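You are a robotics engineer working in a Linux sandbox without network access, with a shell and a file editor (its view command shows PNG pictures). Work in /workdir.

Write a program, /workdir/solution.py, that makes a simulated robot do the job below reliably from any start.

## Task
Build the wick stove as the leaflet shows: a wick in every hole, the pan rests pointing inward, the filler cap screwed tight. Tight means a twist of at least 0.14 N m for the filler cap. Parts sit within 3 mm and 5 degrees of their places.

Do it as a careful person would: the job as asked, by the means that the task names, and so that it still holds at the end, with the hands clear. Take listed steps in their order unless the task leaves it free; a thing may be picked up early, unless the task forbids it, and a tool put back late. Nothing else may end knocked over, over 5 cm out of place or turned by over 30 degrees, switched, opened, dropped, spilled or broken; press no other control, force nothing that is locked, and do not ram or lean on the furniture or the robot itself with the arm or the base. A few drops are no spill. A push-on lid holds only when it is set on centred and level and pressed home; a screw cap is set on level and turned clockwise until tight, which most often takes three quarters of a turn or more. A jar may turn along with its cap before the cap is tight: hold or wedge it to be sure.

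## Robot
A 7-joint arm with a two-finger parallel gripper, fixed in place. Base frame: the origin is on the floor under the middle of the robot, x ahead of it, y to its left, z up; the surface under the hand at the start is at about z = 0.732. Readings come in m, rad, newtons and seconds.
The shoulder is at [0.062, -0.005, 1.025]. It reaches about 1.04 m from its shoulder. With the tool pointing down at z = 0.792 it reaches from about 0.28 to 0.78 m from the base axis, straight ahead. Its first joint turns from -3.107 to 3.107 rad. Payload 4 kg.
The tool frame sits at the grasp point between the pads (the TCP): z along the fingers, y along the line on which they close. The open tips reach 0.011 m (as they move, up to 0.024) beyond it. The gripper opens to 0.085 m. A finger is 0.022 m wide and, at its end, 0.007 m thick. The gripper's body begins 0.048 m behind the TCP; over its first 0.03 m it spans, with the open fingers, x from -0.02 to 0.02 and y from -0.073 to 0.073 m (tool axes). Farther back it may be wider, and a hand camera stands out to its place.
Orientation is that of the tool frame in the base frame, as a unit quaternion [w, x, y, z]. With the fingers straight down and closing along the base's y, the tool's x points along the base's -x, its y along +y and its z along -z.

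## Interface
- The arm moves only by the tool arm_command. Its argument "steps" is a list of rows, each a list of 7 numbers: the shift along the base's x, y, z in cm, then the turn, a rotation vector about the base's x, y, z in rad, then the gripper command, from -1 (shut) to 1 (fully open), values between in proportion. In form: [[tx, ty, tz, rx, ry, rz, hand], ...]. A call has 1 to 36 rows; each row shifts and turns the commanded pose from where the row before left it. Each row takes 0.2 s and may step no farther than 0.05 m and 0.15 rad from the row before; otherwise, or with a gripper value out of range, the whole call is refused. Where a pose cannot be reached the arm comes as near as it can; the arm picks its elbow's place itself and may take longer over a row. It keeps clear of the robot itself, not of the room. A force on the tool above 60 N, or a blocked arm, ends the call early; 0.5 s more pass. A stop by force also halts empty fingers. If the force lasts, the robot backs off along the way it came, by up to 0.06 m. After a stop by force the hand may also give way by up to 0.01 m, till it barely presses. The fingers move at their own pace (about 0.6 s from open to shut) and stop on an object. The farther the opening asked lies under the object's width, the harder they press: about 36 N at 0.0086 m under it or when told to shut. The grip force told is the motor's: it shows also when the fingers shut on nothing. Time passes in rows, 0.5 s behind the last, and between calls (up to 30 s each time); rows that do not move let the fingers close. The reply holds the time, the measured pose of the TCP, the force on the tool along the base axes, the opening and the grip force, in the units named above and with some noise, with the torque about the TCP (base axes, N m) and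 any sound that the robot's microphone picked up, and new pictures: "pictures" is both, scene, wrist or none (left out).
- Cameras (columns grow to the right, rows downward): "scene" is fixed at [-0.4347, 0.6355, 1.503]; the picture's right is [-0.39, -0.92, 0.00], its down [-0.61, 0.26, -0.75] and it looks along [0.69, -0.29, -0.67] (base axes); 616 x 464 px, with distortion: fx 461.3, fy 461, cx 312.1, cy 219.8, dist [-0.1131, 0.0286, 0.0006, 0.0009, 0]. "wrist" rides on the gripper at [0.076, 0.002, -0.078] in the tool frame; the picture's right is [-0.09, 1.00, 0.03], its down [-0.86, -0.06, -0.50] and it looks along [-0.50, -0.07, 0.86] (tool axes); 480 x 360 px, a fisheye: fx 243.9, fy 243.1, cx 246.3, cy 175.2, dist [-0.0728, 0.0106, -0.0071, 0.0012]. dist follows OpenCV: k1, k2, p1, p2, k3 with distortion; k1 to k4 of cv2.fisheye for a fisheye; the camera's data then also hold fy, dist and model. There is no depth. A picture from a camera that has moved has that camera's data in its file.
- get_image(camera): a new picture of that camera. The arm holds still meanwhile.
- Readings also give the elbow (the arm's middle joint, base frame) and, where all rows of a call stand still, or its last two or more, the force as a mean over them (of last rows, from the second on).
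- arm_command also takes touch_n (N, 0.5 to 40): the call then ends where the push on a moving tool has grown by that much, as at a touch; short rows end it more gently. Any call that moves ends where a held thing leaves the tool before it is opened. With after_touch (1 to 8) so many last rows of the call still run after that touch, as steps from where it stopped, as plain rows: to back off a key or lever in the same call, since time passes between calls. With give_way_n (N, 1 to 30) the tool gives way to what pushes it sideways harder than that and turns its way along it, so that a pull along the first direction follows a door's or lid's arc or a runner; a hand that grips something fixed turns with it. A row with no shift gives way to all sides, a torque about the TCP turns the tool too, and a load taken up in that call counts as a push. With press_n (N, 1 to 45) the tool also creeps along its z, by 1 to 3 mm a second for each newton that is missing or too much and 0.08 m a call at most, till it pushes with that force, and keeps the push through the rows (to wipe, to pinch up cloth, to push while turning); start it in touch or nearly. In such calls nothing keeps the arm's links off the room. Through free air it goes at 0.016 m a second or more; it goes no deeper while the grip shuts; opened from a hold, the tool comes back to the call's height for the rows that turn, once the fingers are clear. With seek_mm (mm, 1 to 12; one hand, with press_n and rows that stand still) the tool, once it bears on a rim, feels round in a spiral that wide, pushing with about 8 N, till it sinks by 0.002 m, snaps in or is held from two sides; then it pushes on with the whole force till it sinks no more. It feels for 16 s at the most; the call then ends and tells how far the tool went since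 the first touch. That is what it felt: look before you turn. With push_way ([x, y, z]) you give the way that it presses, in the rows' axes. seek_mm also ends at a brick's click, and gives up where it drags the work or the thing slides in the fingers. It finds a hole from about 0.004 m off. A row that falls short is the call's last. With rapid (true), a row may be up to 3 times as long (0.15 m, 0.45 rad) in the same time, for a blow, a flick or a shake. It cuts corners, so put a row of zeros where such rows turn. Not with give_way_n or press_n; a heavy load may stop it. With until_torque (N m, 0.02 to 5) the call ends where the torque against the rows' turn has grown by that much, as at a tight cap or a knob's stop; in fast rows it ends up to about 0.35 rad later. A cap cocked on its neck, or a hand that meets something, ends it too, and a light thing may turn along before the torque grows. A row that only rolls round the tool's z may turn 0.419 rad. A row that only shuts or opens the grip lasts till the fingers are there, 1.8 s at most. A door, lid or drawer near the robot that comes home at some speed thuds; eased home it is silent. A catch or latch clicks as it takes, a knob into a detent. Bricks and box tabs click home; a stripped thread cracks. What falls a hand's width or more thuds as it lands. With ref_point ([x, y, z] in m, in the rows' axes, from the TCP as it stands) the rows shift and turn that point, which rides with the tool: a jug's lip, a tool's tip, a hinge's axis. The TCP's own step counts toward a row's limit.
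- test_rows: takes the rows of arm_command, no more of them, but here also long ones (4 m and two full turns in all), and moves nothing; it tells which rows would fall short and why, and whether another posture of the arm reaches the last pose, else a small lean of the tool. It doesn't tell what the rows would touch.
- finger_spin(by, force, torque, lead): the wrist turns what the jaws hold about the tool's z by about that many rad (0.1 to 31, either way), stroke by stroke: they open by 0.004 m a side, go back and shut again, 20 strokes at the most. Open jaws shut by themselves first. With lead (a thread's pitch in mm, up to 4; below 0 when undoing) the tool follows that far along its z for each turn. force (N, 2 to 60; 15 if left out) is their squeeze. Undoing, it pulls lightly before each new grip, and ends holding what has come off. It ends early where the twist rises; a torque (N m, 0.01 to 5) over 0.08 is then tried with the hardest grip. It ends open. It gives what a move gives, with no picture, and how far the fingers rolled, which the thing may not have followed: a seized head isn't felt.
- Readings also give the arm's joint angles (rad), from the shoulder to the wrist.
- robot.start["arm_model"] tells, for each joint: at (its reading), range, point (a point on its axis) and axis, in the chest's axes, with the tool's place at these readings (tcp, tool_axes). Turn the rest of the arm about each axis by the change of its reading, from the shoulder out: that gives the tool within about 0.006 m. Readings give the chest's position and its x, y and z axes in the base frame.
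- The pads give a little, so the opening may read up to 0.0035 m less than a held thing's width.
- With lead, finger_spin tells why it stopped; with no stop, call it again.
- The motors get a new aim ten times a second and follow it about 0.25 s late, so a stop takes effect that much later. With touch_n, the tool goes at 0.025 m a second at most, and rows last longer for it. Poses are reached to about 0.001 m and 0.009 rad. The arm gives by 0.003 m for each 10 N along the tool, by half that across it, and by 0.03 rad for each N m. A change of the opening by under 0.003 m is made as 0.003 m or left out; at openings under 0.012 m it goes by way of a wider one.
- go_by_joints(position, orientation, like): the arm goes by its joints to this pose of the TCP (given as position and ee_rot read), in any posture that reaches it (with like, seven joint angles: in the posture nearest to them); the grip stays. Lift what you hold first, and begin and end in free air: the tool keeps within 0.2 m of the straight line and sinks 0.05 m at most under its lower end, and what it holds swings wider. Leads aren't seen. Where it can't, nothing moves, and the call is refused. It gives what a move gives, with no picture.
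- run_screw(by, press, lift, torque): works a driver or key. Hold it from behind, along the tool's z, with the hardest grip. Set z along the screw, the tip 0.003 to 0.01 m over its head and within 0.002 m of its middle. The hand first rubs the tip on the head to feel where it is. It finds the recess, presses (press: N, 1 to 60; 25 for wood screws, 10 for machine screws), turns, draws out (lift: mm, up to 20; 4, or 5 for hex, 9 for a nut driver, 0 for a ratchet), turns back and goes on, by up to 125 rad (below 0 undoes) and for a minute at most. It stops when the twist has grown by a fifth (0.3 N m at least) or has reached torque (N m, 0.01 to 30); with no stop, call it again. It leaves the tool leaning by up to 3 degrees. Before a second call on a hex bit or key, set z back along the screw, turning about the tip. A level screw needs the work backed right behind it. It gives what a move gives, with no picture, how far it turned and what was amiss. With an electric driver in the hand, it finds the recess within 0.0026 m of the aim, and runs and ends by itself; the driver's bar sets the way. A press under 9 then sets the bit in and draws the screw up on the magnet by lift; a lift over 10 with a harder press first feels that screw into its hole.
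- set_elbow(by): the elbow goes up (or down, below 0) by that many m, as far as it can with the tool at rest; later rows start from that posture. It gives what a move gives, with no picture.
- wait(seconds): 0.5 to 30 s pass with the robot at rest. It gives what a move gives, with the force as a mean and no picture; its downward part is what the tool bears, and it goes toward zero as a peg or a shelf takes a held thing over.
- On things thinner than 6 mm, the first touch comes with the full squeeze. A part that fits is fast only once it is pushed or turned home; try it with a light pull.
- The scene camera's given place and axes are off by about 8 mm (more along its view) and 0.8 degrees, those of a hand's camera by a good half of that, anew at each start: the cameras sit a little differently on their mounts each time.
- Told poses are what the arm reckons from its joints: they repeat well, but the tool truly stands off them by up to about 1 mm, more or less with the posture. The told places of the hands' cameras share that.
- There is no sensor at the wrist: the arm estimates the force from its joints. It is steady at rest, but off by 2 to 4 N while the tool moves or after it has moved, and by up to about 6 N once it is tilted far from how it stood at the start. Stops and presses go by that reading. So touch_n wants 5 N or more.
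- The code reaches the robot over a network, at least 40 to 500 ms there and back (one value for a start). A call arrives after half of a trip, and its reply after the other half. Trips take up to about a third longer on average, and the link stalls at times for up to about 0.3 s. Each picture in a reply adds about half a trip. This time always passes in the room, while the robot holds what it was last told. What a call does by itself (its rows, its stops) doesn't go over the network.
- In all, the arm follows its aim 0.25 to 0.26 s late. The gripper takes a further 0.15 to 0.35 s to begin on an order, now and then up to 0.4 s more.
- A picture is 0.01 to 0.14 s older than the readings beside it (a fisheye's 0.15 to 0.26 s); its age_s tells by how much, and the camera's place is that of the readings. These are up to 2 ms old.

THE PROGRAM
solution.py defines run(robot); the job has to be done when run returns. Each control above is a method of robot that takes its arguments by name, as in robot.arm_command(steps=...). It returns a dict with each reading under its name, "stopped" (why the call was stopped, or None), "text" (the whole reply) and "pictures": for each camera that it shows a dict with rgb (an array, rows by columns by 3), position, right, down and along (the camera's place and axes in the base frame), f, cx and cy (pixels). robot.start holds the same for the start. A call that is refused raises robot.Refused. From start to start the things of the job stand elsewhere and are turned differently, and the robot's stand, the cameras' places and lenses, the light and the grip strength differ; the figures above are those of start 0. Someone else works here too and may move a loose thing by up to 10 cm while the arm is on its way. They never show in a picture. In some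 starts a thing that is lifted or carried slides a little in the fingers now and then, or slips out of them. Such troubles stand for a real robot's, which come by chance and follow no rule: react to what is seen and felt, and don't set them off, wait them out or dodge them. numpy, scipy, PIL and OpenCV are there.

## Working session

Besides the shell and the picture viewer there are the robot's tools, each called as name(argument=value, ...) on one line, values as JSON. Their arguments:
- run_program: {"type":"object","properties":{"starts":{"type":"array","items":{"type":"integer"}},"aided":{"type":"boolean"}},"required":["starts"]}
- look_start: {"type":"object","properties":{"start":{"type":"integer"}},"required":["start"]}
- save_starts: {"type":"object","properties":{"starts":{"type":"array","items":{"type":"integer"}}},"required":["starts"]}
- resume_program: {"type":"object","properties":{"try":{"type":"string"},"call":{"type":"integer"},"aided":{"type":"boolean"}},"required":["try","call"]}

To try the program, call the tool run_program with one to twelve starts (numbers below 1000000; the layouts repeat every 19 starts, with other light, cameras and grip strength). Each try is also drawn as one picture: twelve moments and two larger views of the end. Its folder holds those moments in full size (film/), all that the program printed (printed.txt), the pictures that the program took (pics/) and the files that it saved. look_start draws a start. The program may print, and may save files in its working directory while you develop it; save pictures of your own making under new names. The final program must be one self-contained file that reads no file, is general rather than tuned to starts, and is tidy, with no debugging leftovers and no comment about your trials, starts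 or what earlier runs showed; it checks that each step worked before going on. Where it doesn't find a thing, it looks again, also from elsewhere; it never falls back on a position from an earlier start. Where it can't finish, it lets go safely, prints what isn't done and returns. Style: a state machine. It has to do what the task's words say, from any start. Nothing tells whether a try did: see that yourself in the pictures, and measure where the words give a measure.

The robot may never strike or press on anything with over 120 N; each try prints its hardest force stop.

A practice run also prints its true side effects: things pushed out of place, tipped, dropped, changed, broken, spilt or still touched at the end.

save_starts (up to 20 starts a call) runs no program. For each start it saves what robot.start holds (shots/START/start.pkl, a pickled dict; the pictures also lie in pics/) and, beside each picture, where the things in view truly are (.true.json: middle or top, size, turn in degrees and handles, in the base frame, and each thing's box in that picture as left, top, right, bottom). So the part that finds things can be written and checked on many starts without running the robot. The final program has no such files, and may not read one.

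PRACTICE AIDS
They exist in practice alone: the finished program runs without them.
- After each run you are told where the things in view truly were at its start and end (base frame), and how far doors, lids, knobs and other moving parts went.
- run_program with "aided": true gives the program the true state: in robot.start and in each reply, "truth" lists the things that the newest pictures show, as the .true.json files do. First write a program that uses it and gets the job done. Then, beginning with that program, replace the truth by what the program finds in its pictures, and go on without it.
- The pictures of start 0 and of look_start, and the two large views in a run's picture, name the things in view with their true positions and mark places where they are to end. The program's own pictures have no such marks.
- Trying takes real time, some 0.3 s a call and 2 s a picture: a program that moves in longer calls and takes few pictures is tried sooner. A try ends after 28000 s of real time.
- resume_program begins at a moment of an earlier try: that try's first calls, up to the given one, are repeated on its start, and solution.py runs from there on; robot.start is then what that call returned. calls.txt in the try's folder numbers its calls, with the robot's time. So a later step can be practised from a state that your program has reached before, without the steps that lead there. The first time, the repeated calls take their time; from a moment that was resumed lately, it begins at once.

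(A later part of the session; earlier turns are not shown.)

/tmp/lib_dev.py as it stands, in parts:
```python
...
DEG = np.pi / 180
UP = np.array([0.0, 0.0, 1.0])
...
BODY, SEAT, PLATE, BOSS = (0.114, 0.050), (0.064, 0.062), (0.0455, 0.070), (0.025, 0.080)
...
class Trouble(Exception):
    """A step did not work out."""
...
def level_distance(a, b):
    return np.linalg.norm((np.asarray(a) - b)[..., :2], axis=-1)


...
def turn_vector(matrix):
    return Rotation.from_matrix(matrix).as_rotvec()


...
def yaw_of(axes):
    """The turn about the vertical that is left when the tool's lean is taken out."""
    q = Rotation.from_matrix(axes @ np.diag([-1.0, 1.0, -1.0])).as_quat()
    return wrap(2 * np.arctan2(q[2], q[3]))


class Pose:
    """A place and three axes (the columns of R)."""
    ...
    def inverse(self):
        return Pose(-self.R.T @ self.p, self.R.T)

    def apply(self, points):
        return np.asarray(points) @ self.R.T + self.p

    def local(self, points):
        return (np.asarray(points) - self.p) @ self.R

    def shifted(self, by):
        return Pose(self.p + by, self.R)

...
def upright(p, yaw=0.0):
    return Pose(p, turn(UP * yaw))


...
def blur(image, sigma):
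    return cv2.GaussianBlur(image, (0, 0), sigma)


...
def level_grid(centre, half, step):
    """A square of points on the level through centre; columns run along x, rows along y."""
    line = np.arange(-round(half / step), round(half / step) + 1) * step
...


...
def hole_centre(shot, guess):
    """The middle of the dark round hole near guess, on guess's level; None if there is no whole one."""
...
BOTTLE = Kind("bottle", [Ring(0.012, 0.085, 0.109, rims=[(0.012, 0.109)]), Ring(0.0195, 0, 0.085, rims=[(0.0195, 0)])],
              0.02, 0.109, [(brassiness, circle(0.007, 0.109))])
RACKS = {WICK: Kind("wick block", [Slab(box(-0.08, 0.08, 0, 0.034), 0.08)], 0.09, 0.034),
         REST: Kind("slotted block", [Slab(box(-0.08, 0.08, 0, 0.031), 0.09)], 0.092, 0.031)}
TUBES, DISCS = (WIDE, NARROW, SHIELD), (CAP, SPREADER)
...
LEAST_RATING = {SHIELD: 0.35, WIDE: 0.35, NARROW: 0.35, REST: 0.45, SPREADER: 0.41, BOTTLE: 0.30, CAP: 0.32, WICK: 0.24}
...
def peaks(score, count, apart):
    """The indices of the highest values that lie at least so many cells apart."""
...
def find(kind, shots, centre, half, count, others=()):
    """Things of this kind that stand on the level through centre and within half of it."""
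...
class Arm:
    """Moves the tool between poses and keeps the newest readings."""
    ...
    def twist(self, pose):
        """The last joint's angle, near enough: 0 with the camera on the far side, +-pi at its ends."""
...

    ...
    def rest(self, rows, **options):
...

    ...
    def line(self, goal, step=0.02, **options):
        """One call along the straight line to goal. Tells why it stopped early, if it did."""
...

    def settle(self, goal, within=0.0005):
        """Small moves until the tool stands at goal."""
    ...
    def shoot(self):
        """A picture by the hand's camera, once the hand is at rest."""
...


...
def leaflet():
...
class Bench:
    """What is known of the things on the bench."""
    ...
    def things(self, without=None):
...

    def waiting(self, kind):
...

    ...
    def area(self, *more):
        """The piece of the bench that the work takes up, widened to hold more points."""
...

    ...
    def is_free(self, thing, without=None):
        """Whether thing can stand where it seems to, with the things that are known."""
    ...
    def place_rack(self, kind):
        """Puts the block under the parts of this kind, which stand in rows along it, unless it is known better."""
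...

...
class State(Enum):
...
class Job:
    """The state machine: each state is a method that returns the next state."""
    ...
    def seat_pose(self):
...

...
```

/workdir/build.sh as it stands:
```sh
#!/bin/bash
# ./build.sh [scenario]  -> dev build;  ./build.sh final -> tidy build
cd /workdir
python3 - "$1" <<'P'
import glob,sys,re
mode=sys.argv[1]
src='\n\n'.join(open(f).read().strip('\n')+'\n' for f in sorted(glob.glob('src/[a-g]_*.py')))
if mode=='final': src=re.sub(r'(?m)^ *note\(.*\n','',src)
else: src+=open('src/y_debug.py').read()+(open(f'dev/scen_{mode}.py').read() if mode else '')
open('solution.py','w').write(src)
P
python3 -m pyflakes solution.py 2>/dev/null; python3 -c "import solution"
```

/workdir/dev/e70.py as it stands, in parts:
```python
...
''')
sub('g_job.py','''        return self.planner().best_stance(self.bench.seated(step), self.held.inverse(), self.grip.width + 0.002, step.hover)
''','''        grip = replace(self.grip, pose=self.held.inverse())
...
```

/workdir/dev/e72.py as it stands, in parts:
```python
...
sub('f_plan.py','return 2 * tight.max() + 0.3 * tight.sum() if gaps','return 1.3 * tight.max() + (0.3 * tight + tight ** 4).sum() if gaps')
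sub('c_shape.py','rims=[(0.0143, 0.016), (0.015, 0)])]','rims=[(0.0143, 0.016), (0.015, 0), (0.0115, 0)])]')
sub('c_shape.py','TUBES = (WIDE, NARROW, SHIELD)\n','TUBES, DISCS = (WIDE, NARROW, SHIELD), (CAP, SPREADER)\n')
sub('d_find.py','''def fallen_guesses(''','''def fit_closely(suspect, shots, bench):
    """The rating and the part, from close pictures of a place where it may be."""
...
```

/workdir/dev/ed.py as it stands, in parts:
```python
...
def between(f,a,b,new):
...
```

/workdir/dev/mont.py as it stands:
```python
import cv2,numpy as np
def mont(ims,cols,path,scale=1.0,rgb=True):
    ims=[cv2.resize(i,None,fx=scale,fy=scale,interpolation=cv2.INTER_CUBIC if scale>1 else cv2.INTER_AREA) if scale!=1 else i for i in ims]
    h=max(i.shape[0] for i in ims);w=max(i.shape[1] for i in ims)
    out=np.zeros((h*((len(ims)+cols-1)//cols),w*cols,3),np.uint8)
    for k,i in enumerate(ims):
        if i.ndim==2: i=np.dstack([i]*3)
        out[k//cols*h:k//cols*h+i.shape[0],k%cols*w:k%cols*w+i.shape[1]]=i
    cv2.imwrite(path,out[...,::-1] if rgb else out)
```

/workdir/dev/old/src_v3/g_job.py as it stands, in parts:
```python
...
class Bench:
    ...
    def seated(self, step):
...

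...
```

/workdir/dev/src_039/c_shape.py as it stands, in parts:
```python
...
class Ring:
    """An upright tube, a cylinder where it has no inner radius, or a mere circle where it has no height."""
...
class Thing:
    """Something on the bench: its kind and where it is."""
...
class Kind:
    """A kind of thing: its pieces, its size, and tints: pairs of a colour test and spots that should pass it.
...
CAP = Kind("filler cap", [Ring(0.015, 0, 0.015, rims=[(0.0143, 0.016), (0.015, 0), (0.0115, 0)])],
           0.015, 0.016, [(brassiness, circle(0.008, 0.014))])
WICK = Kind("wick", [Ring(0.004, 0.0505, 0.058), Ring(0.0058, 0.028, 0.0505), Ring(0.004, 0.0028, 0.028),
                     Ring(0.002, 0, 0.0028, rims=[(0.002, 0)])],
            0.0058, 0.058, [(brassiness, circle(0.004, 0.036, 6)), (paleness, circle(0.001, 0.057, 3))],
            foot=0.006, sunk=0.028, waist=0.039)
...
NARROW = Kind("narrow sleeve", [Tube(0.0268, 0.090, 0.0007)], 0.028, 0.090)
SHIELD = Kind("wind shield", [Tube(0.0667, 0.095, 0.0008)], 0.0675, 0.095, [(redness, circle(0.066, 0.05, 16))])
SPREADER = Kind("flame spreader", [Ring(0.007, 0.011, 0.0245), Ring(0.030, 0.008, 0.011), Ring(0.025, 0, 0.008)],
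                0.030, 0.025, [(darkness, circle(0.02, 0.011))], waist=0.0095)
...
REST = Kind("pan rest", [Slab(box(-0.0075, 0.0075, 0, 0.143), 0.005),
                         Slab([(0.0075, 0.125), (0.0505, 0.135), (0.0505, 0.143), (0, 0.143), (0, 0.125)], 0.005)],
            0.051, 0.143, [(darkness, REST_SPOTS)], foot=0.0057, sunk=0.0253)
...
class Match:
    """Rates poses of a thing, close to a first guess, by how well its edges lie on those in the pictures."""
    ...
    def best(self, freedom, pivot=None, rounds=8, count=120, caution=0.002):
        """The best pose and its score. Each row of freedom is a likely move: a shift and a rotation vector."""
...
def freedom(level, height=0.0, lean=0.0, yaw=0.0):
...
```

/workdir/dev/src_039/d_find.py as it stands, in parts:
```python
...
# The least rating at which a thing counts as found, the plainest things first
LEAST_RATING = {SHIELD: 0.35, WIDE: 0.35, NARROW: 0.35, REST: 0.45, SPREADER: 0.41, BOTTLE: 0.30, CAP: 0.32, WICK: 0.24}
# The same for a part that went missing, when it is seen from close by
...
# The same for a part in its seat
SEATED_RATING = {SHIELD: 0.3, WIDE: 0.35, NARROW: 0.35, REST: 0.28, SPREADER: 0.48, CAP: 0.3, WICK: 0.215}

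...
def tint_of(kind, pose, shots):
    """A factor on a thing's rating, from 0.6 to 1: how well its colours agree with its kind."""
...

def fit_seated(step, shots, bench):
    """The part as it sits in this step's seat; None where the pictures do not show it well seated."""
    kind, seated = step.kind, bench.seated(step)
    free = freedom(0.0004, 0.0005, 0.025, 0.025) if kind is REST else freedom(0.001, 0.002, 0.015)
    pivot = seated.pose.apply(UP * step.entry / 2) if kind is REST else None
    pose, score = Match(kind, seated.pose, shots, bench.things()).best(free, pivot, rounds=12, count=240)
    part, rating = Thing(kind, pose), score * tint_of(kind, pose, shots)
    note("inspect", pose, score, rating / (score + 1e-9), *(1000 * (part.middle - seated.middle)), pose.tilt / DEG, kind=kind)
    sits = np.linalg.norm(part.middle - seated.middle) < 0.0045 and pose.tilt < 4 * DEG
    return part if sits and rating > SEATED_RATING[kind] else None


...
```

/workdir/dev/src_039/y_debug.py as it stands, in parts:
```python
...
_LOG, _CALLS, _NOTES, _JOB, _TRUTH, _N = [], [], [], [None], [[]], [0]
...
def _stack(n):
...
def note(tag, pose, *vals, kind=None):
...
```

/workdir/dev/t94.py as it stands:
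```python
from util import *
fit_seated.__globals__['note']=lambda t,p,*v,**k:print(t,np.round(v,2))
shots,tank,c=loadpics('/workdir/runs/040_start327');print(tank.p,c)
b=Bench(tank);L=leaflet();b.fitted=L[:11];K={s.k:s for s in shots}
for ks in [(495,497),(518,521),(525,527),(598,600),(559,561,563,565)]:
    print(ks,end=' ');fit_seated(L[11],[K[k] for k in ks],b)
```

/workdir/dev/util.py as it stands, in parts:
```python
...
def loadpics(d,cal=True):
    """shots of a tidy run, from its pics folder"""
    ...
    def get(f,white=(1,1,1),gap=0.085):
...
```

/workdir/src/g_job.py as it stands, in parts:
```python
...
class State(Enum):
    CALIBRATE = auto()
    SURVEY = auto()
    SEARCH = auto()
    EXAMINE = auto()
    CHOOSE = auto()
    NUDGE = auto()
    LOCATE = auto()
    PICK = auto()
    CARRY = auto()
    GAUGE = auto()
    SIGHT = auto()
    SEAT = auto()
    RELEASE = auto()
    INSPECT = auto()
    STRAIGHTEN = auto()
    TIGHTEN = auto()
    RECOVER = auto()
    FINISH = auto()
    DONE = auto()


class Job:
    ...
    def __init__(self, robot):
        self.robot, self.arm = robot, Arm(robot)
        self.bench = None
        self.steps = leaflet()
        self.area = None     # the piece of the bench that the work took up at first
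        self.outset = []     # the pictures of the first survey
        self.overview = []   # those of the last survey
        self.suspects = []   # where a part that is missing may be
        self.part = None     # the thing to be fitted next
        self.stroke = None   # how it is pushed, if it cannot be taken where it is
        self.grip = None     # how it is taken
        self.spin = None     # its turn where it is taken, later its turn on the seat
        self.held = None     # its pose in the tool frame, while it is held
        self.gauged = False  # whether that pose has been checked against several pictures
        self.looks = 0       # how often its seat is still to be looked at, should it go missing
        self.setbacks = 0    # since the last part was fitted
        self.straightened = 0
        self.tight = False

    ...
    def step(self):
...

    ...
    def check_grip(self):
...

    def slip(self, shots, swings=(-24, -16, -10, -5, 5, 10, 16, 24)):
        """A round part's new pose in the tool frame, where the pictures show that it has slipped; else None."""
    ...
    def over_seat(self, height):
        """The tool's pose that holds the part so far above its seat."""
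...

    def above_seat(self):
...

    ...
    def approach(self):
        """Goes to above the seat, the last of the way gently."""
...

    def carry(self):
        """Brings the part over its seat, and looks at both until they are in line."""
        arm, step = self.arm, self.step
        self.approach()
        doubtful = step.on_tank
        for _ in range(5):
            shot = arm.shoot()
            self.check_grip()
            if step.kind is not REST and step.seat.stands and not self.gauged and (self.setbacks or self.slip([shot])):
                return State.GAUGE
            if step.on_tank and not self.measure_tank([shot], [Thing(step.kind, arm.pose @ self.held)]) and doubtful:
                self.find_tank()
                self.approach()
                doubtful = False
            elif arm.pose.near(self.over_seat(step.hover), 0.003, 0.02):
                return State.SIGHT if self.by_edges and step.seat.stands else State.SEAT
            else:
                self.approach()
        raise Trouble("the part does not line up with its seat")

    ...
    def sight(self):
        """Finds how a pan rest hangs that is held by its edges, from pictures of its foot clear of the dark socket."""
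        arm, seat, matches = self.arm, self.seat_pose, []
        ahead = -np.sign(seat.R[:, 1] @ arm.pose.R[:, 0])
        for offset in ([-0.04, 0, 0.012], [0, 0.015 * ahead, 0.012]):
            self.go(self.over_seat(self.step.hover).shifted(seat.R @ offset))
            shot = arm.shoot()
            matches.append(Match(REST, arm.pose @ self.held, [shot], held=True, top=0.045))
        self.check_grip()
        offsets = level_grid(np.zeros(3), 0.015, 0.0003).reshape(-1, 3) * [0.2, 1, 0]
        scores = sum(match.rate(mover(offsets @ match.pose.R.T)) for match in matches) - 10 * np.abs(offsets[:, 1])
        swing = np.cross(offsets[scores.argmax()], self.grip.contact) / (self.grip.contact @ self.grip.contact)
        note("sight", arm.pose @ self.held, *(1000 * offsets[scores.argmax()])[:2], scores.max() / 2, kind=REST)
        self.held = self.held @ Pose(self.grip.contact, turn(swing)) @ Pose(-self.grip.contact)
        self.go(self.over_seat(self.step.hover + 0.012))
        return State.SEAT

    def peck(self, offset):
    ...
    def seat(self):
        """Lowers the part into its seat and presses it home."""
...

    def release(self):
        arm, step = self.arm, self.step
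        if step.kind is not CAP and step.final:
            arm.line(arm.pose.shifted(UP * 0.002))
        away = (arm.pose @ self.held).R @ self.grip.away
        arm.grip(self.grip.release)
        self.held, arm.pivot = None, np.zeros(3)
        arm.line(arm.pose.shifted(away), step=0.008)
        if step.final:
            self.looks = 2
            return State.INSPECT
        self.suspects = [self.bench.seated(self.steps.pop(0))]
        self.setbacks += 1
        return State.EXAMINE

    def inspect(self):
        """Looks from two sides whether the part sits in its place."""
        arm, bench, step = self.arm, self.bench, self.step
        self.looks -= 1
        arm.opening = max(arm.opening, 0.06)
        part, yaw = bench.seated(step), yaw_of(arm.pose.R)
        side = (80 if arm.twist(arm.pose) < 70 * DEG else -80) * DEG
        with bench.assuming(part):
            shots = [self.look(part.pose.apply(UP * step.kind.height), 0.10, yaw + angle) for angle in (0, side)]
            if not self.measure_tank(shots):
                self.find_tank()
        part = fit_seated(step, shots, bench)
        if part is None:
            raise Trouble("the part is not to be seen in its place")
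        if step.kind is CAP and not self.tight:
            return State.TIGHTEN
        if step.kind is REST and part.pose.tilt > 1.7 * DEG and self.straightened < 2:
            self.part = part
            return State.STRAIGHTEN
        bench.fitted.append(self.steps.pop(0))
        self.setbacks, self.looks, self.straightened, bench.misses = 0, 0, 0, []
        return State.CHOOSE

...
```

View /tmp/n.png

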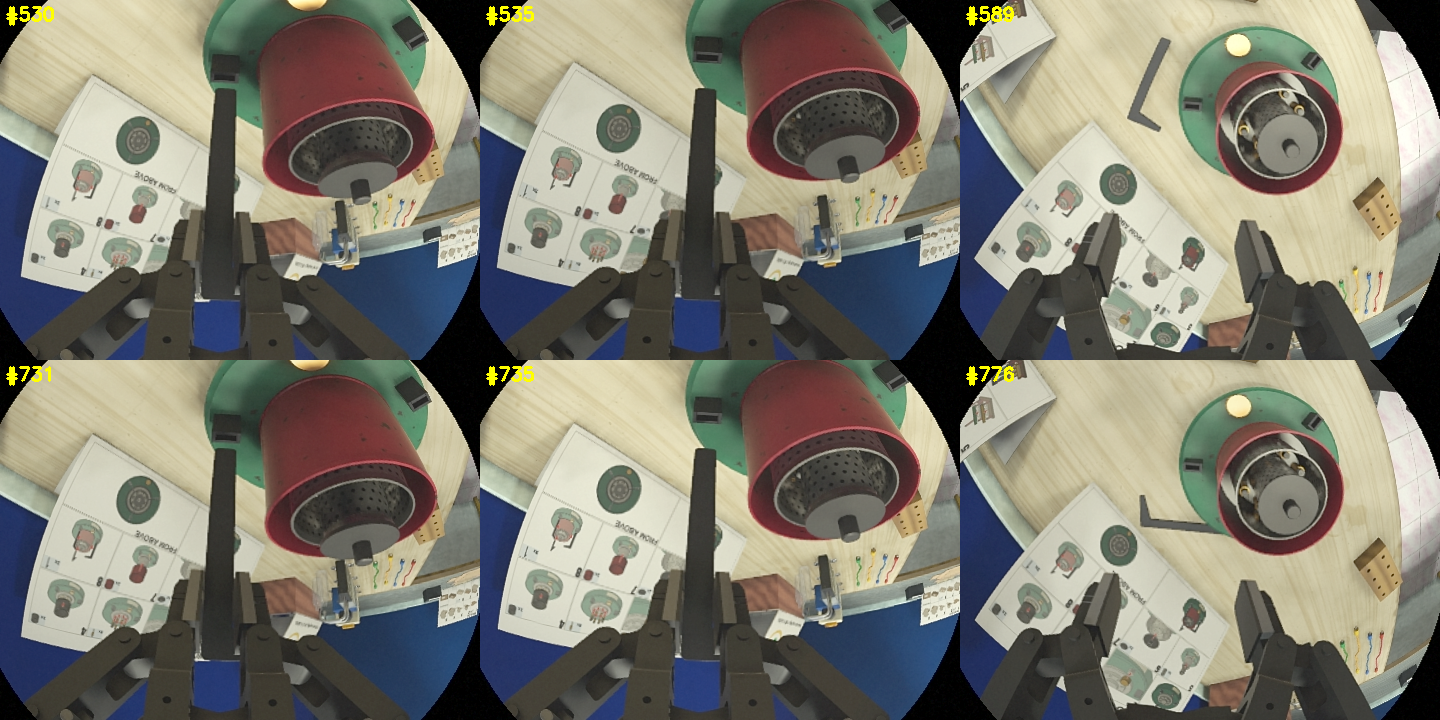

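```bash
cd /workdir && cat > /tmp/e.py <<'E'
from dev.ed import *
sub('c_shape.py','''SHIELD = Kind(''','''MOUTH = Kind("narrow sleeve's top", [Ring(0.0275, 0.0073, 0.0073, 0.0261)], 0.028, 0.008)    # round the spreader's foot
SHIELD = Kind(''')
f='d_find.py'
sub(f,'NARROW: 0.35, REST: 0.45, SPREADER: 0.41,','NARROW: 0.32, REST: 0.45, SPREADER: 0.40,')
sub(f,'SPREADER: 0.48, CAP: 0.3, WICK: 0.215}','SPREADER: 0.38, CAP: 0.3, WICK: 0.185}')
sub(f,'''def fit_seated(''','''def is_uncovered(seated, shots):
    """Whether the pictures show the opening that a wick or the spreader would hide in its seat."""
    if seated.kind is WICK:
        return np.mean([hole_centre(shot, seated.pose.apply(UP * WICK.sunk)) is not None for shot in shots]) > 0.5
    return seated.kind is SPREADER and Match(MOUTH, seated.pose, shots).best(freedom(0.001, 0.0005))[1] > 0.43


def fit_seated(''')
sub(f,'''    part, rating = Thing(kind, pose), score * tint_of(kind, pose, shots)
''','''    part, rating = Thing(kind, pose), score * tint_of(kind, pose, shots) * (0.7 if is_uncovered(seated, shots) else 1)
''')
f='g_job.py'
sub(f,'''"""Looks from two sides whether the part sits in its place."""''','''"""Looks from two sides, new ones after a setback, whether the part sits in its place."""''')
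sub(f,'''        part, yaw = bench.seated(step), yaw_of(arm.pose.R)
        side = (80 if arm.twist(arm.pose) < 70 * DEG else -80) * DEG
''','''        side = (80 if arm.twist(arm.pose) < 70 * DEG else -80) * DEG
        part, yaw = bench.seated(step), yaw_of(arm.pose.R) - (side / 2 if self.setbacks else 0)
''')
E
python3 -c "import sys;sys.path.insert(0,'.');exec(open('/tmp/e.py').read())"; ./build.sh; cd dev; OMP_NUM_THREADS=1 python3 t94.py
```

```text
[0.4764 0.5688 0.728 ] (8, 0.14699761991799337)
(495, 497) inspect [ 0.44  0.65  0.99 -0.38 -5.7   1.94]
(518, 521) inspect [0.53 0.87 0.8  2.09 0.74 0.72]
(525, 527) inspect [0.53 0.87 1.21 1.72 0.28 0.26]
(598, 600) inspect [0.53 0.86 1.15 1.07 1.02 0.78]
(559, 561, 563, 565) inspect [0.55 0.92 0.82 2.02 0.92 0.41]
```

run_program(starts=[327,343], aided=true)

```text
start 327: the program ran to its end; ended at 1253 s after 662 calls; force stops 0; side effects: none; picture: runs/042_start327/film.png
truly, at the start (base frame, m): stove tank middle [0.477, 0.569, 0.768], turned -52.0 degrees; stove wick middle [0.144, 0.647, 0.763], turned -127.0 degrees; stove wick middle [0.16, 0.61, 0.763], turned 118.0 degrees; stove wick middle [0.176, 0.573, 0.763], turned -134.0 degrees; stove wick middle [0.192, 0.537, 0.763], turned -63.0 degrees; stove wick middle [0.185, 0.664, 0.763], turned 163.0 degrees; stove wick middle [0.201, 0.627, 0.763], turned -154.0 degrees; stove wick middle [0.217, 0.591, 0.763], turned 86.0 degrees; stove wick middle [0.233, 0.554, 0.763], turned 147.0 degrees; wide flame sleeve middle [0.087, 0.743, 0.77], turned 175.0 degrees; narrow flame sleeve middle [0.257, 0.782, 0.773], turned 171.0 degrees; wind shield middle [0.614, 0.399, 0.775], turned -66.0 degrees; flame spreader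 middle [0.299, 0.379, 0.74], turned 52.0 degrees; pan rest middle [0.512, 0.317, 0.805], turned -118.0 degrees; pan rest middle [0.561, 0.292, 0.805], turned -118.0 degrees; pan rest middle [0.61, 0.266, 0.805], turned -118.0 degrees
truly, at the end (base frame, m): stove tank middle [0.477, 0.569, 0.768], turned -52.0 degrees; stove wick middle [0.455, 0.598, 0.799], turned 165.0 degrees; stove wick middle [0.5, 0.54, 0.799], turned -159.0 degrees; stove wick middle [0.441, 0.573, 0.799], turned 171.0 degrees; wide flame sleeve middle [0.478, 0.569, 0.83], turned 167.0 degrees; narrow flame sleeve middle [0.478, 0.569, 0.843], turned 149.0 degrees; wind shield middle [0.476, 0.569, 0.827], turned 1.0 degrees; flame spreader middle [0.478, 0.569, 0.892], turned 45.0 degrees; pan rest middle [0.534, 0.613, 0.851], turned 38.0 degrees; pan rest middle [0.409, 0.596, 0.851], turned 158.0 degrees; pan rest middle [0.487, 0.497, 0.851], turned -82.0 degrees; filler cap middle [0.402, 0.51, 0.79], turned -32.0 degrees; slotted block middle [0.548, 0.272, 0.744], turned -27.0 degrees; leaflet middle [0.649, 0.788, 0.861], turned -40.0 degrees
wick 2, pick: the part is not in the fingers
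pan rest 2, seat: the part has slid in the fingers
The stove is built.

start 343: the program ran to its end; ended at 889 s after 493 calls; force stops 0; side effects: none; picture: runs/042_start343/film.png
truly, at the start (base frame, m): stove tank middle [0.477, 0.443, 0.777], turned 36.0 degrees; stove wick middle [0.062, 0.591, 0.772], turned -31.0 degrees; stove wick middle [0.098, 0.572, 0.772], turned -29.0 degrees; stove wick middle [0.133, 0.554, 0.772], turned -128.0 degrees; stove wick middle [0.168, 0.535, 0.772], turned -44.0 degrees; stove wick middle [0.083, 0.63, 0.772], turned -53.0 degrees; stove wick middle [0.118, 0.611, 0.772], turned -60.0 degrees; stove wick middle [0.154, 0.593, 0.772], turned 60.0 degrees; stove wick middle [0.189, 0.574, 0.772], turned -7.0 degrees; wide flame sleeve middle [0.701, 0.371, 0.779], turned -163.0 degrees; narrow flame sleeve middle [0.185, 0.718, 0.782], turned -151.0 degrees; wind shield middle [0.365, 0.708, 0.784], turned 70.0 degrees; flame spreader middle [0.235, 0.386, 0.749], turned -122.0 degrees; pan rest middle [0.582, 0.268, 0.814], turned -178.0 degrees; pan rest middle [0.583, 0.213, 0.814], turned -178.0 degrees; pan rest middle [0.585, 0.158, 0.814], turned -178.0 degrees
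truly, at the end (base frame, m): stove tank middle [0.477, 0.444, 0.777], turned 36.0 degrees; stove wick middle [0.457, 0.474, 0.808], turned -101.0 degrees; stove wick middle [0.507, 0.466, 0.808], turned -43.0 degrees; stove wick middle [0.498, 0.415, 0.808], turned -39.0 degrees; stove wick middle [0.472, 0.409, 0.808], turned -151.0 degrees; stove wick middle [0.442, 0.45, 0.808], turned -9.0 degrees; wide flame sleeve middle [0.478, 0.444, 0.839], turned -172.0 degrees; narrow flame sleeve middle [0.478, 0.445, 0.852], turned -175.0 degrees; wind shield middle [0.477, 0.445, 0.836], turned 16.0 degrees; flame spreader middle [0.478, 0.444, 0.901], turned -131.0 degrees; pan rest middle [0.448, 0.378, 0.86], turned -114.0 degrees; pan rest middle [0.551, 0.451, 0.86], turned 6.0 degrees; pan rest middle [0.434, 0.505, 0.86], turned 126.0 degrees; filler cap middle [0.533, 0.367, 0.799], turned 117.0 degrees; slotted block middle [0.56, 0.211, 0.753], turned -88.0 degrees; small palm oil bottle middle [0.609, 0.083, 0.795], turned -70.0 degrees
The stove is built.
```

```bash
cd /workdir && cat dev/scen_sight.py | cut -c1-240; echo ------; cat dev/scen_probe.py | cut -c1-240 | head -30
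```

```text
_carry = Job.carry
def _carry2(self):
    state = _carry(self); arm = self.arm
    for offset in circle(0.03, 0.03, 4):
        pose = arm.within_reach(self.over_seat(self.step.hover).shifted(offset))
        if self.planner().crowding(pose, arm.gap) < 1:
            self.go(pose); arm.shoot(); note("track", arm.pose @ self.held, kind=self.step.kind)
    self.approach()
    return state
Job.carry = _carry2
_leaflet = leaflet
_choose = Job.choose
def _choose2(self):
    self.steps = [s for s in self.steps if s.kind in (WICK, WIDE, NARROW, SPREADER)]
    return _choose(self)
Job.choose = _choose2
------

def _run(robot):
    job = Job(robot); arm = job.arm; out = []
    for az in (25, 50, 85):
        home = Pose(at_height(arm.shoulder + 0.45 * heading(az * DEG), 1.03), pointing_down(az * DEG + np.pi))
        job.go(home); arm.raise_elbow()
        for z, way, lean, r in product((0.75, 0.83, 0.91), (0, 40, -40, 80, -80), (25, 40, 55), (0.30, 0.34, 0.38, 0.42, 0.46, 0.50)):
            R = turn(lean * DEG * heading((az + way - 90) * DEG)) @ home.R
            goal = Pose(at_height(arm.shoulder + r * heading(az * DEG), z), R)
            if arm.stretch(goal) > 0.31 or arm.stretch(goal) < 0.13: continue
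            mid = Pose(at_height(arm.shoulder + 0.6 * heading(az * DEG), z), R)
            rows = [[float(v) for v in row] + [1.0] for row in arm.rows_through([mid, goal])]
            t = robot.test_rows(steps=rows)
            out.append((az, z, way, lean, r, goal.p - WRIST * R[:, 2] - arm.shoulder, t["text"]))
    _pk.dump((out, t), open("probe.pkl", "wb"))
```

```bash
cd /workdir/dev && cat > t100.py <<'E'
from util import *
shots,tank,c=loadpics('/workdir/runs/040_start343');s=shots[0]
m=s.told.inverse()@s.camera;mount=np.r_[m.p,turn_vector(m.R)]
raw=cv2.imread(glob.glob(f'/workdir/runs/040_start343/pics/{s.k:03d}_wrist.png')[0])[...,::-1].astype(float);white=raw.sum((0,1))/s.rgb.astype(float).sum((0,1))
b=Bench(tank);wanted=Counter(s.kind for s in leaflet());wanted[BOTTLE]=4
for kind,least in LEAST_RATING.items():
    for r,t in find(kind,shots[8:20],tank.p,0.6,wanted[kind]+3,b.things()):
        if b.is_free(t) and len(b.waiting(kind))<wanted[kind] and r>least: b.loose.append(t)
loose=[(t.kind.name,t.pose.p.tolist(),t.pose.R.tolist()) for t in b.loose]
open('scen_r343.py','w').write(f'''
def _cal(self):
    K = {{k.name: k for k in LEAST_RATING}}
    self.arm.mount, self.arm.white = np.array({mount.tolist()}), np.array({white.tolist()})
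    b = self.bench = Bench(upright({tank.p.tolist()}, {tank.yaw}))
    b.loose = [Thing(K[n], Pose(p, R)) for n, p, R in {loose}]
    for k in RACKS: b.place_rack(k)
    self.area = b.area()
    b.homes = [Thing(t.kind, upright(t.pose.p, t.pose.yaw)) for t in b.loose if t.kind is not BOTTLE]
    b.loose = [t for t in b.loose if t.kind in (REST, BOTTLE)]
    b.fitted, self.steps, self.tight = self.steps[:13], self.steps[13:], True
    return State.SURVEY
Job.calibrate = _cal
_peck = Job.peck
def _peck2(self, offset):
    _peck(self, offset)
    keep = self.arm.reply
    r = self.robot.get_image(camera="wrist")
    T = [t for t in r.get("truth", []) if t["name"] == "pan rest"]
    pose = self.arm.pose @ self.held; c = pose.apply([0.0215, 0, 0.0715])
    if T:
        t = min(T, key=lambda t: np.linalg.norm(c - t["centre"]))
        _NOTES.append(f"     true-believed (seat axes) {{(1000 * (np.array(t['centre']) - c) @ self.seat_pose.R).round(1)}} tilt {{t['tilt']}} bel {{pose.tilt / DEG:.1f}} yaw {{t['yaw']}} F {{keep['ft_force']}} gap {{keep['finger_gap']}}")
Job.peck = _peck2
''')
E
OMP_NUM_THREADS=1 python3 t100.py && cd .. && ./build.sh r343; sed -n 505,513p runs/040_start343/calls.txt; ls runs/040_start343/pics | grep -n "^5[01].*png" | head
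```

```text
505 945.8 s arm_command
506 946.6 s arm_command
507 948.2 s arm_command
508 949.0 s arm_command
509 949.8 s arm_command
510 950.6 s arm_command
511 951.4 s arm_command
512 952.2 s arm_command
513 953.9 s arm_command
200:504_wrist.png
202:512_wrist.png
204:514_wrist.png
206:516_wrist.png
208:518_wrist.png
```

```bash
cd /workdir && tail -4 runs/040_start343/calls.txt; sed -n 440,534p runs/040_start343/calls.txt | awk '{printf "%s:%.1f%s ",$1,$2-p,($4=="arm_command"?"":$4);p=$2}'
```

```text
912 1674.3 s arm_command
913 1677.4 s arm_command
914 1678.2 s arm_command
915 1679.4 s arm_command
440:796.7 441:1.0 442:35.0 443:0.8 444:3.1 445:0.9 446:3.0 447:0.8 448:3.1 449:0.9 450:9.5 451:0.8 452:1.5 453:2.1 454:0.8 455:1.8 456:1.6 457:4.9 458:1.4 459:0.8 460:1.3 461:0.8 462:1.9 463:1.8 464:1.6 465:1.7 466:0.9 467:3.0 468:0.8 469:3.9 470:1.5 471:3.1 472:0.8 473:5.0set_elbow 474:3.9 475:0.8 476:2.1 477:0.8 478:2.2 479:1.6 480:1.8 481:1.6 482:7.7 483:1.5 484:0.8 485:1.3 486:0.8 487:1.1 488:0.8 489:1.7 490:1.6 491:0.8 492:0.8 493:2.0 494:0.8 495:1.6 496:0.8 497:0.8 498:0.8 499:0.9 500:0.8 501:1.6 502:0.9 503:0.8 504:0.8 505:0.9 506:0.8 507:1.6 508:0.8 509:0.8 510:0.8 511:0.8 512:0.8 513:1.7 514:0.8 515:0.8 516:0.8 517:0.9 518:0.8 519:1.6 520:0.9 521:0.8 522:0.8 523:0.8 524:0.8 525:1.6 526:1.0 527:0.8 528:0.8 529:0.8 530:0.8 531:1.7 532:0.8 533:0.8 534:0.8 
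```

resume_program(try="040_start343", call=472, aided=true)

```text
start 343: the program ran to its end; ended at 2230 s after 756 calls; force stops 0; side effects: none; picture: runs/043_start343/film.png
truly, at the start (base frame, m): stove tank middle [0.477, 0.443, 0.777], turned 36.0 degrees; stove wick middle [0.062, 0.591, 0.772], turned -31.0 degrees; stove wick middle [0.098, 0.572, 0.772], turned -29.0 degrees; stove wick middle [0.133, 0.554, 0.772], turned -128.0 degrees; stove wick middle [0.168, 0.535, 0.772], turned -44.0 degrees; stove wick middle [0.083, 0.63, 0.772], turned -53.0 degrees; stove wick middle [0.118, 0.611, 0.772], turned -60.0 degrees; stove wick middle [0.154, 0.593, 0.772], turned 60.0 degrees; stove wick middle [0.189, 0.574, 0.772], turned -7.0 degrees; wide flame sleeve middle [0.701, 0.371, 0.779], turned -163.0 degrees; narrow flame sleeve middle [0.185, 0.718, 0.782], turned -151.0 degrees; wind shield middle [0.365, 0.708, 0.784], turned 70.0 degrees; flame spreader middle [0.235, 0.386, 0.749], turned -122.0 degrees; pan rest middle [0.582, 0.268, 0.814], turned -178.0 degrees; pan rest middle [0.583, 0.213, 0.814], turned -178.0 degrees; pan rest middle [0.585, 0.158, 0.814], turned -178.0 degrees
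truly, at the end (base frame, m): stove tank middle [0.477, 0.444, 0.777], turned 35.0 degrees; stove wick middle [0.507, 0.465, 0.808], turned -53.0 degrees; stove wick middle [0.512, 0.438, 0.808], turned 161.0 degrees; stove wick middle [0.499, 0.414, 0.808], turned 141.0 degrees; stove wick middle [0.472, 0.408, 0.808], turned -143.0 degrees; stove wick middle [0.447, 0.423, 0.808], turned -85.0 degrees; stove wick middle [0.442, 0.449, 0.808], turned -10.0 degrees; wide flame sleeve middle [0.478, 0.443, 0.839], turned -169.0 degrees; narrow flame sleeve middle [0.476, 0.444, 0.852], turned -175.0 degrees; wind shield middle [0.477, 0.444, 0.836], turned 15.0 degrees; flame spreader middle [0.476, 0.444, 0.901], turned -131.0 degrees; pan rest middle [0.434, 0.504, 0.86], turned 125.0 degrees; pan rest middle [0.447, 0.378, 0.86], turned -115.0 degrees; pan rest middle [0.549, 0.45, 0.86], turned 5.0 degrees; filler cap middle [0.532, 0.366, 0.799], turned 121.0 degrees; slotted block middle [0.56, 0.212, 0.753], turned -89.0 degrees
pan rest 1, inspect: the part is not to be seen in its place
pan rest 1, inspect: the part is not to be seen in its place
pan rest 2, pick: the part is not in the fingers
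pan rest 2, inspect: the part is not to be seen in its place
pan rest 2, inspect: the part is not to be seen in its place
pan rest 3, seat: the part has slid in the fingers
pan rest 3, inspect: the part is not to be seen in its place
pan rest 3, inspect: the part is not to be seen in its place
pan rest 3, carry: the arm was stopped: stopped in row 4: the held thing left the tool; the commanded pose is now the measured one
The stove is built.
```

```bash
cd /workdir; grep -v "survey\|: tank" runs/043_start343/notes.txt | sed 's/pan rest //; s/true-believed (seat axes)//' | cut -c1-120 | awk '/touch/{printf "%s",$0;next}{print}' | sed 's/  */ /g' | head -70
```

```text
1: search s11 c27 0.95 0.56 0.42 0.37 err 1.1 0.4 -0.3 tilt 90.0/90 yaw 0.1
1: examine s15 c35 0.73 2.04 err 0.5 0.5 -0.2 tilt 90.0/90 yaw 0.3
1: plan s15 c35 3.68 37.00 53.00 15.00
1: locate s16 c37 0.81 0.98 err 0.3 0.8 0.3 tilt 90.0/90 yaw 0.4
1: sight s19 c52 0.48 -1.50 0.83 err -0.7 -0.2 -0.7 tilt 0.2/0 yaw -0.1
1: touch s19 c56 26.68 -0.54 -0.02 [-1.3 0.6 0.1] tilt 1 bel 0.1 yaw 6.0 F [2.3, 0.6, -0.5] gap 0.0161
1: touch s19 c62 26.80 -0.45 0.40 [-1.3 1. -0.1] tilt 1 bel 0.4 yaw 6.0 F [0.5, 1.1, -1.0] gap 0.0161
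1: touch s19 c68 26.61 0.59 -0.40 [-0.8 1.6 0.2] tilt 2 bel 0.2 yaw 6.0 F [1.6, 1.3, -0.6] gap 0.0161
1: touch s19 c74 26.83 0.27 -0.27 [-0.9 1.5 -0.1] tilt 2 bel 0.2 yaw 6.0 F [0.9, 2.1, -0.4] gap 0.0161
1: touch s19 c80 26.60 -0.69 0.90 [-1.1 1.5 0.1] tilt 3 bel 0.1 yaw 6.0 F [1.4, -0.1, -0.1] gap 0.0161
1: touch s19 c86 26.80 0.66 0.30 [-0.5 2.1 0. ] tilt 3 bel 0.2 yaw 6.0 F [1.5, 1.8, 0.7] gap 0.0161
1: touch s19 c92 26.63 -1.59 -1.96 [-0.6 2.2 0.2] tilt 3 bel 0.5 yaw 6.0 F [1.4, 0.8, -0.6] gap 0.0161
1: touch s19 c95 26.58 -1.95 -1.83 [-0.5 3. 0.2] tilt 5 bel 0.1 yaw 6.0 F [1.7, 1.5, -0.8] gap 0.0161
1: touch s19 c97 26.28 -1.52 -2.09 [-0.1 3.6 0.5] tilt 5 bel 0.1 yaw 6.0 F [1.8, 0.7, 0.0] gap 0.0161
1: touch s19 c99 0.18 -1.24 -1.85 [-0.2 4.3 0.6] tilt 7 bel 0.1 yaw 6.0 F [2.9, 1.1, -0.6] gap 0.0161
1: press s19 c100 -0.27
1: inspect s21 c107 0.11 0.81 1.72 -0.37 0.21 1.67 err -78.6 -60.9 91.1 tilt 1.7/115 yaw -145.0
>> 1, inspect: the part is not to be seen in its place s21 c107
1: inspect s23 c113 0.14 0.82 0.83 1.33 -0.37 1.41 err -79.7 -58.7 90.2 tilt 1.4/115 yaw -145.3
>> 1, inspect: the part is not to be seen in its place s23 c113
1: search s36 c142 1.46 0.60 0.55 0.50 0.45 err -0.3 -1.2 -0.2 tilt 114.7/115 yaw 0.6
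1: examine s40 c150 0.66 31.32 err -0.2 -0.3 -0.8 tilt 115.2/115 yaw -0.1
1: stage s40 c150 12.65 -0.18 -0.17 0.00 90.00
1: plan s40 c150 2.83 135.00 19.77 15.00
1: locate s41 c152 0.74 0.99 err -0.4 -0.4 -0.8 tilt 115.2/115 yaw -0.1
1: touch s42 c167 -0.22 -0.20 0.01 [-1.2 -0.8 -0. ] tilt 90 bel 90.2 yaw 21.0 F [0.7, 1.6, 2.2] gap 0.0161
1: examine s46 c178 0.72 2.00 err -0.4 -0.6 -0.2 tilt 90.0/90 yaw -0.1
2: plan s46 c178 3.75 37.00 53.00 15.00
2: locate s47 c181 0.80 0.98 err -0.5 -0.4 0.3 tilt 90.0/90 yaw -0.0
>> 2, pick: the part is not in the fingers s47 c186
2: search s60 c218 1.55 0.84 0.83 0.67 0.57 err -0.6 0.3 -0.2 tilt 90.0/90 yaw -0.2
2: examine s64 c226 0.68 2.11 err -0.9 0.3 -0.1 tilt 90.1/90 yaw -0.2
2: plan s64 c226 3.74 37.00 53.00 15.00
2: locate s65 c229 0.80 0.98 err -0.7 0.5 0.3 tilt 90.0/90 yaw -0.2
2: sight s68 c241 -0.90 2.40 0.83 err -0.7 -1.3 -0.6 tilt 0.5/1 yaw 0.2
2: touch s68 c249 26.27 1.37 -0.19 [-0.1 -0.6 0.4] tilt 1 bel 0.2 yaw 125.0 F [1.0, 2.5, -0.8] gap 0.0161
2: touch s68 c255 26.19 0.62 -1.37 [-0.4 -0.2 0.6] tilt 2 bel 0.3 yaw 125.0 F [0.6, 1.6, 0.9] gap 0.0161
2: touch s68 c259 26.20 0.96 -0.43 [-0.7 -1.1 0.6] tilt 2 bel 0.3 yaw 125.0 F [0.5, 0.5, 0.4] gap 0.0161
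2: touch s68 c265 26.15 0.32 0.85 [-0.5 -1.2 0.5] tilt 2 bel 0.4 yaw 125.0 F [0.6, 1.5, 0.4] gap 0.0161
2: touch s68 c269 25.96 1.18 -0.44 [-0.7 -1.4 0.8] tilt 3 bel 0.3 yaw 125.0 F [1.1, 1.9, 1.7] gap 0.0161
2: touch s68 c274 26.25 0.84 -0.93 [-0.2 -1.1 0.6] tilt 3 bel 0.3 yaw 125.0 F [1.8, 0.5, 0.9] gap 0.0161
2: touch s68 c278 26.28 0.81 -0.86 [ 0.6 -2.1 0.5] tilt 4 bel 0.1 yaw 125.0 F [0.3, 2.0, -1.1] gap 0.0161
2: touch s68 c281 26.12 -0.69 -0.71 [ 0.5 -1.6 0.7] tilt 4 bel 0.2 yaw 125.0 F [-0.8, 3.6, -1.5] gap 0.0161
2: touch s68 c285 25.99 0.05 -0.95 [-0. -2.1 0.8] tilt 4 bel 0.2 yaw 125.0 F [0.2, 2.0, -1.8] gap 0.0161
2: touch s68 c291 25.98 0.20 -0.98 [-0. -2.1 0.9] tilt 4 bel 0.3 yaw 125.0 F [1.0, 0.8, 0.7] gap 0.0161
2: touch s68 c297 25.10 0.29 1.32 [ 0.6 -2.7 1.5] tilt 5 bel 0.4 yaw 125.0 F [0.8, 1.7, -0.5] gap 0.0161
2: touch s68 c303 -0.21 0.16 0.15 [ 0.2 -3.7 1. ] tilt 6 bel 0.3 yaw 125.0 F [1.0, 1.2, 0.2] gap 0.0161
2: press s68 c304 -0.47
2: inspect s70 c313 0.14 0.85 0.90 0.45 -0.07 0.92 err -29.9 -61.7 78.1 tilt 0.9/126 yaw -51.2
>> 2, inspect: the part is not to be seen in its place s70 c313
2: inspect s72 c319 0.13 0.92 -2.44 -0.94 -0.51 2.58 err -32.9 -63.2 77.9 tilt 2.6/126 yaw -50.0
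>> 2, inspect: the part is not to be seen in its place s72 c319
2: search s85 c348 1.26 0.59 0.57 0.56 0.55 err 0.3 0.3 -1.9 tilt 126.0/126 yaw 0.9
2: examine s89 c356 0.61 44.85 err 0.3 1.8 0.7 tilt 128.5/126 yaw 0.9
1: plan s89 c356 0.80 8.00 10.82 5.00
1: locate s91 c360 0.71 0.99 err 0.4 -0.1 0.1 tilt 3.2/4 yaw -0.5
1: touch s92 c374 0.20 0.15 0.56 [-1.6 -0.3 0.6] tilt 1 bel 0.2 yaw 5.0 F [0.3, 1.2, 0.6] gap 0.0049
1: press s92 c375 0.12
1: inspect s94 c384 0.59 0.99 -1.09 -0.06 0.00 0.86 err -0.8 0.4 -1.1 tilt 0.9/1 yaw -0.0
2: plan s94 c384 0.45 0.00 1.36 5.00
2: locate s96 c388 0.75 0.99 err 0.2 0.6 -0.5 tilt 1.1/2 yaw 0.6
2: touch s97 c399 0.65 0.53 -0.16 [-0.4 -0.1 0.1] tilt 1 bel 0.1 yaw 125.0 F [0.8, -0.1, 0.0] gap 0.0049
2: press s97 c400 0.66
2: inspect s99 c407 0.62 0.99 0.04 -0.01 -0.39 0.15 err -0.4 -0.4 -1.2 tilt 0.2/0 yaw 0.0
3: stage s99 c407 12.14 -0.22 -0.12 0.00 90.00
3: plan s99 c407 3.95 135.00 6.47 15.00
3: locate s100 c409 0.71 0.99 err 0.1 0.7 0.7 tilt 128.5/126 yaw 0.6
3: touch s101 c428 -0.03 -0.08 -0.36 [-1. 0.3 -0.1] tilt 90 bel 90.0 yaw 22.0 F [1.0, 1.4, 2.1] gap 0.0161
3: examine s105 c439 0.72 2.02 err -1.0 -0.2 -0.2 tilt 90.0/90 yaw 0.0
3: plan s105 c439 5.94 53.00 37.00 15.00
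```

```bash
cd /workdir && cat > /tmp/e.py <<'E'
from dev.ed import *
f='g_job.py'
sub(f,'''    SEAT = auto()
''','''    LOWER = auto()
    PECK = auto()
    SPIRAL = auto()
    PRESS = auto()
''')
sub(f,'''        self.looks = 0 ''','''        self.pecks = []      # where, from the middle of its seat, it has been set down in vain
        self.looks = 0 ''')
sub(f,'''        self.approach()
        doubtful = step.on_tank
''','''        self.approach()
        self.pecks, doubtful = [], step.on_tank
''')
sub(f,'step.seat.stands else State.SEAT','step.seat.stands else State.LOWER')
between(f,'''        return State.SEAT
''','''    def release(self)''','''        return State.LOWER

    def lower(self):
        """Takes the part down to just above the rim of its seat."""
        self.arm.line(self.over_seat(self.step.entry + 0.002), step=0.005, touch_n=6)
        return State.PECK

    def touch_down(self, offset):
        """Lifts the part off, and lowers it so far beside its seat until it touches."""
        arm = self.arm
        arm.line(arm.pose.shifted(UP * 0.003))
        arm.settle(self.over_seat(self.above_seat()).shifted(offset))
        note("aim", arm.pose, *(1000 * offset @ self.seat_pose.R)[1::-1], *(1000 * self.seat_pose.local((arm.pose @ self.held).p))[::-1])
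        if not arm.line(self.over_seat(-0.01).shifted(offset), step=0.002, touch_n=6):
            raise Trouble("the part meets nothing where its seat should be")
        note("touch", self.arm.pose, *(1000 * self.seat_pose.local((arm.pose @ self.held).p))[::-1])

    def has_entered(self):
        """Whether the part has got past the rim of its seat; one that seems not to may only have slid."""
        self.check_grip()
        early = self.above_seat() - self.step.entry
        if self.step.kind is REST and early > 0.0025:
            self.held = self.held.shifted(-early * self.arm.pose.R[2])
            raise Trouble("the part has slid in the fingers")
        if self.step.kind in TUBES + DISCS and self.above_seat() > 0.003:
            self.held = self.slip([self.arm.shoot()], swings=()) or self.held
        return self.above_seat() <= max(0.55 * self.step.entry, self.step.entry - 0.006, 0.003)

    @property
    def feel(self):
        """How the seat is felt for: the part's play in it, the number of pecks, and how far inward each spiral begins."""
        if self.step.kind is REST:
            return (0.0006, 14, []) if self.by_edges else (0.0006, 8, [0, 0.006, -0.005])
        return (0.0011, 12, [0]) if self.gauged else (0.0011, 5, [])

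    def peck(self):
        """Sets the part down where its seat is most likely to be, going by the places where it was not."""
        play, most, _ = self.feel
        offsets = level_grid(np.zeros(3), 0.004, 0.0002)
        odds = np.exp(-np.linalg.norm(offsets, axis=-1) / 0.0012)
        for place in self.pecks:
            odds *= 1 - np.exp(-(level_distance(offsets, place) / play) ** 2)
        self.touch_down(offsets[peaks(blur(odds, 2), 1, 1)[0]])
        if not self.step.entry or self.has_entered():
            return State.PRESS
        self.pecks.append((self.arm.pose @ self.held).p - self.seat_pose.p)
        if len(self.pecks) >= most:
            return State.SPIRAL
        if self.by_edges:    # every touch makes it swing
            self.arm.line(self.over_seat(self.step.hover))
            return State.SIGHT
        return State.PECK

    def spiral(self):
        """Feels for the seat with the part bearing on its rim."""
        for inward in self.feel[2]:
            self.touch_down(inward * self.seat_pose.R[:, 0])
            self.arm.rest(4, press_n=10, seek_mm=5, push_way=[0, 0, -1])
            note("seek", self.arm.pose, self.above_seat() * 1000)
            if self.has_entered():
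                return State.PRESS
        raise Trouble("the part does not go in")

    def press(self):
        """Presses home a part that is neither screwed on nor only set aside."""
        if self.step.final and self.step.kind is not CAP:
            self.arm.rest(5, press_n=12, push_way=[0, 0, -1])
            note("press", self.arm.pose, self.above_seat() * 1000)
        return State.RELEASE

''')
s=open('dev/scen_r343.py').read().replace('Job.peck','Job.touch_down')
s+='''
_line = Arm.line
def _line2(self, goal, *a, **k):
    r = _line(self, goal, *a, **k); j = _JOB[0]
    if j.held and "touch_down" in _stack(4):
        _CALLS.append(f"      foot err {(1000 * ((self.pose @ j.held).p - (goal @ j.held).p) @ j.seat_pose.R).round(2)} tcp {(1000 * (self.pose.p - goal.p) @ j.seat_pose.R).round(2)} rot {(1000 * turn_vector(self.pose.R @ goal.R.T) @ j.seat_pose.R).round(1)}")
    return r
Arm.line = _line2
'''
open('dev/scen_r343.py','w').write(s)
E
python3 -c "import sys;sys.path.insert(0,'.');exec(open('/tmp/e.py').read())"; grep -n "State.SEAT\|feel_for" src/*; ./build.sh r343
```

```text
(no output)
```

resume_program(try="040_start343", call=472, aided=true)

```text
start 343: the program ran to its end; ended at 1163 s after 157 calls; force stops 0; side effects: none; picture: runs/044_start343/film.png
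truly, at the start (base frame, m): stove tank middle [0.477, 0.443, 0.777], turned 36.0 degrees; stove wick middle [0.062, 0.591, 0.772], turned -31.0 degrees; stove wick middle [0.098, 0.572, 0.772], turned -29.0 degrees; stove wick middle [0.133, 0.554, 0.772], turned -128.0 degrees; stove wick middle [0.168, 0.535, 0.772], turned -44.0 degrees; stove wick middle [0.083, 0.63, 0.772], turned -53.0 degrees; stove wick middle [0.118, 0.611, 0.772], turned -60.0 degrees; stove wick middle [0.154, 0.593, 0.772], turned 60.0 degrees; stove wick middle [0.189, 0.574, 0.772], turned -7.0 degrees; wide flame sleeve middle [0.701, 0.371, 0.779], turned -163.0 degrees; narrow flame sleeve middle [0.185, 0.718, 0.782], turned -151.0 degrees; wind shield middle [0.365, 0.708, 0.784], turned 70.0 degrees; flame spreader middle [0.235, 0.386, 0.749], turned -122.0 degrees; pan rest middle [0.582, 0.268, 0.814], turned -178.0 degrees; pan rest middle [0.583, 0.213, 0.814], turned -178.0 degrees; pan rest middle [0.585, 0.158, 0.814], turned -178.0 degrees
truly, at the end (base frame, m): stove tank middle [0.477, 0.444, 0.777], turned 36.0 degrees; stove wick middle [0.455, 0.473, 0.808], turned -101.0 degrees; stove wick middle [0.507, 0.465, 0.808], turned -53.0 degrees; stove wick middle [0.499, 0.414, 0.808], turned 141.0 degrees; stove wick middle [0.472, 0.408, 0.808], turned -143.0 degrees; stove wick middle [0.442, 0.45, 0.808], turned -10.0 degrees; wide flame sleeve middle [0.478, 0.443, 0.839], turned -169.0 degrees; narrow flame sleeve middle [0.476, 0.444, 0.852], turned -175.0 degrees; wind shield middle [0.477, 0.444, 0.836], turned 14.0 degrees; flame spreader middle [0.476, 0.444, 0.901], turned -131.0 degrees; pan rest middle [0.447, 0.378, 0.86], turned -114.0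 degrees; pan rest middle [0.549, 0.45, 0.86], turned 6.0 degrees; pan rest middle [0.435, 0.503, 0.86], turned 126.0 degrees; filler cap middle [0.532, 0.366, 0.799], turned 121.0 degrees; slotted block middle [0.56, 0.209, 0.753], turned -88.0 degrees; small palm oil bottle middle [0.609, 0.083, 0.795], turned -70.0 degrees
pan rest 2, peck: the part has slid in the fingers
The stove is built.
```

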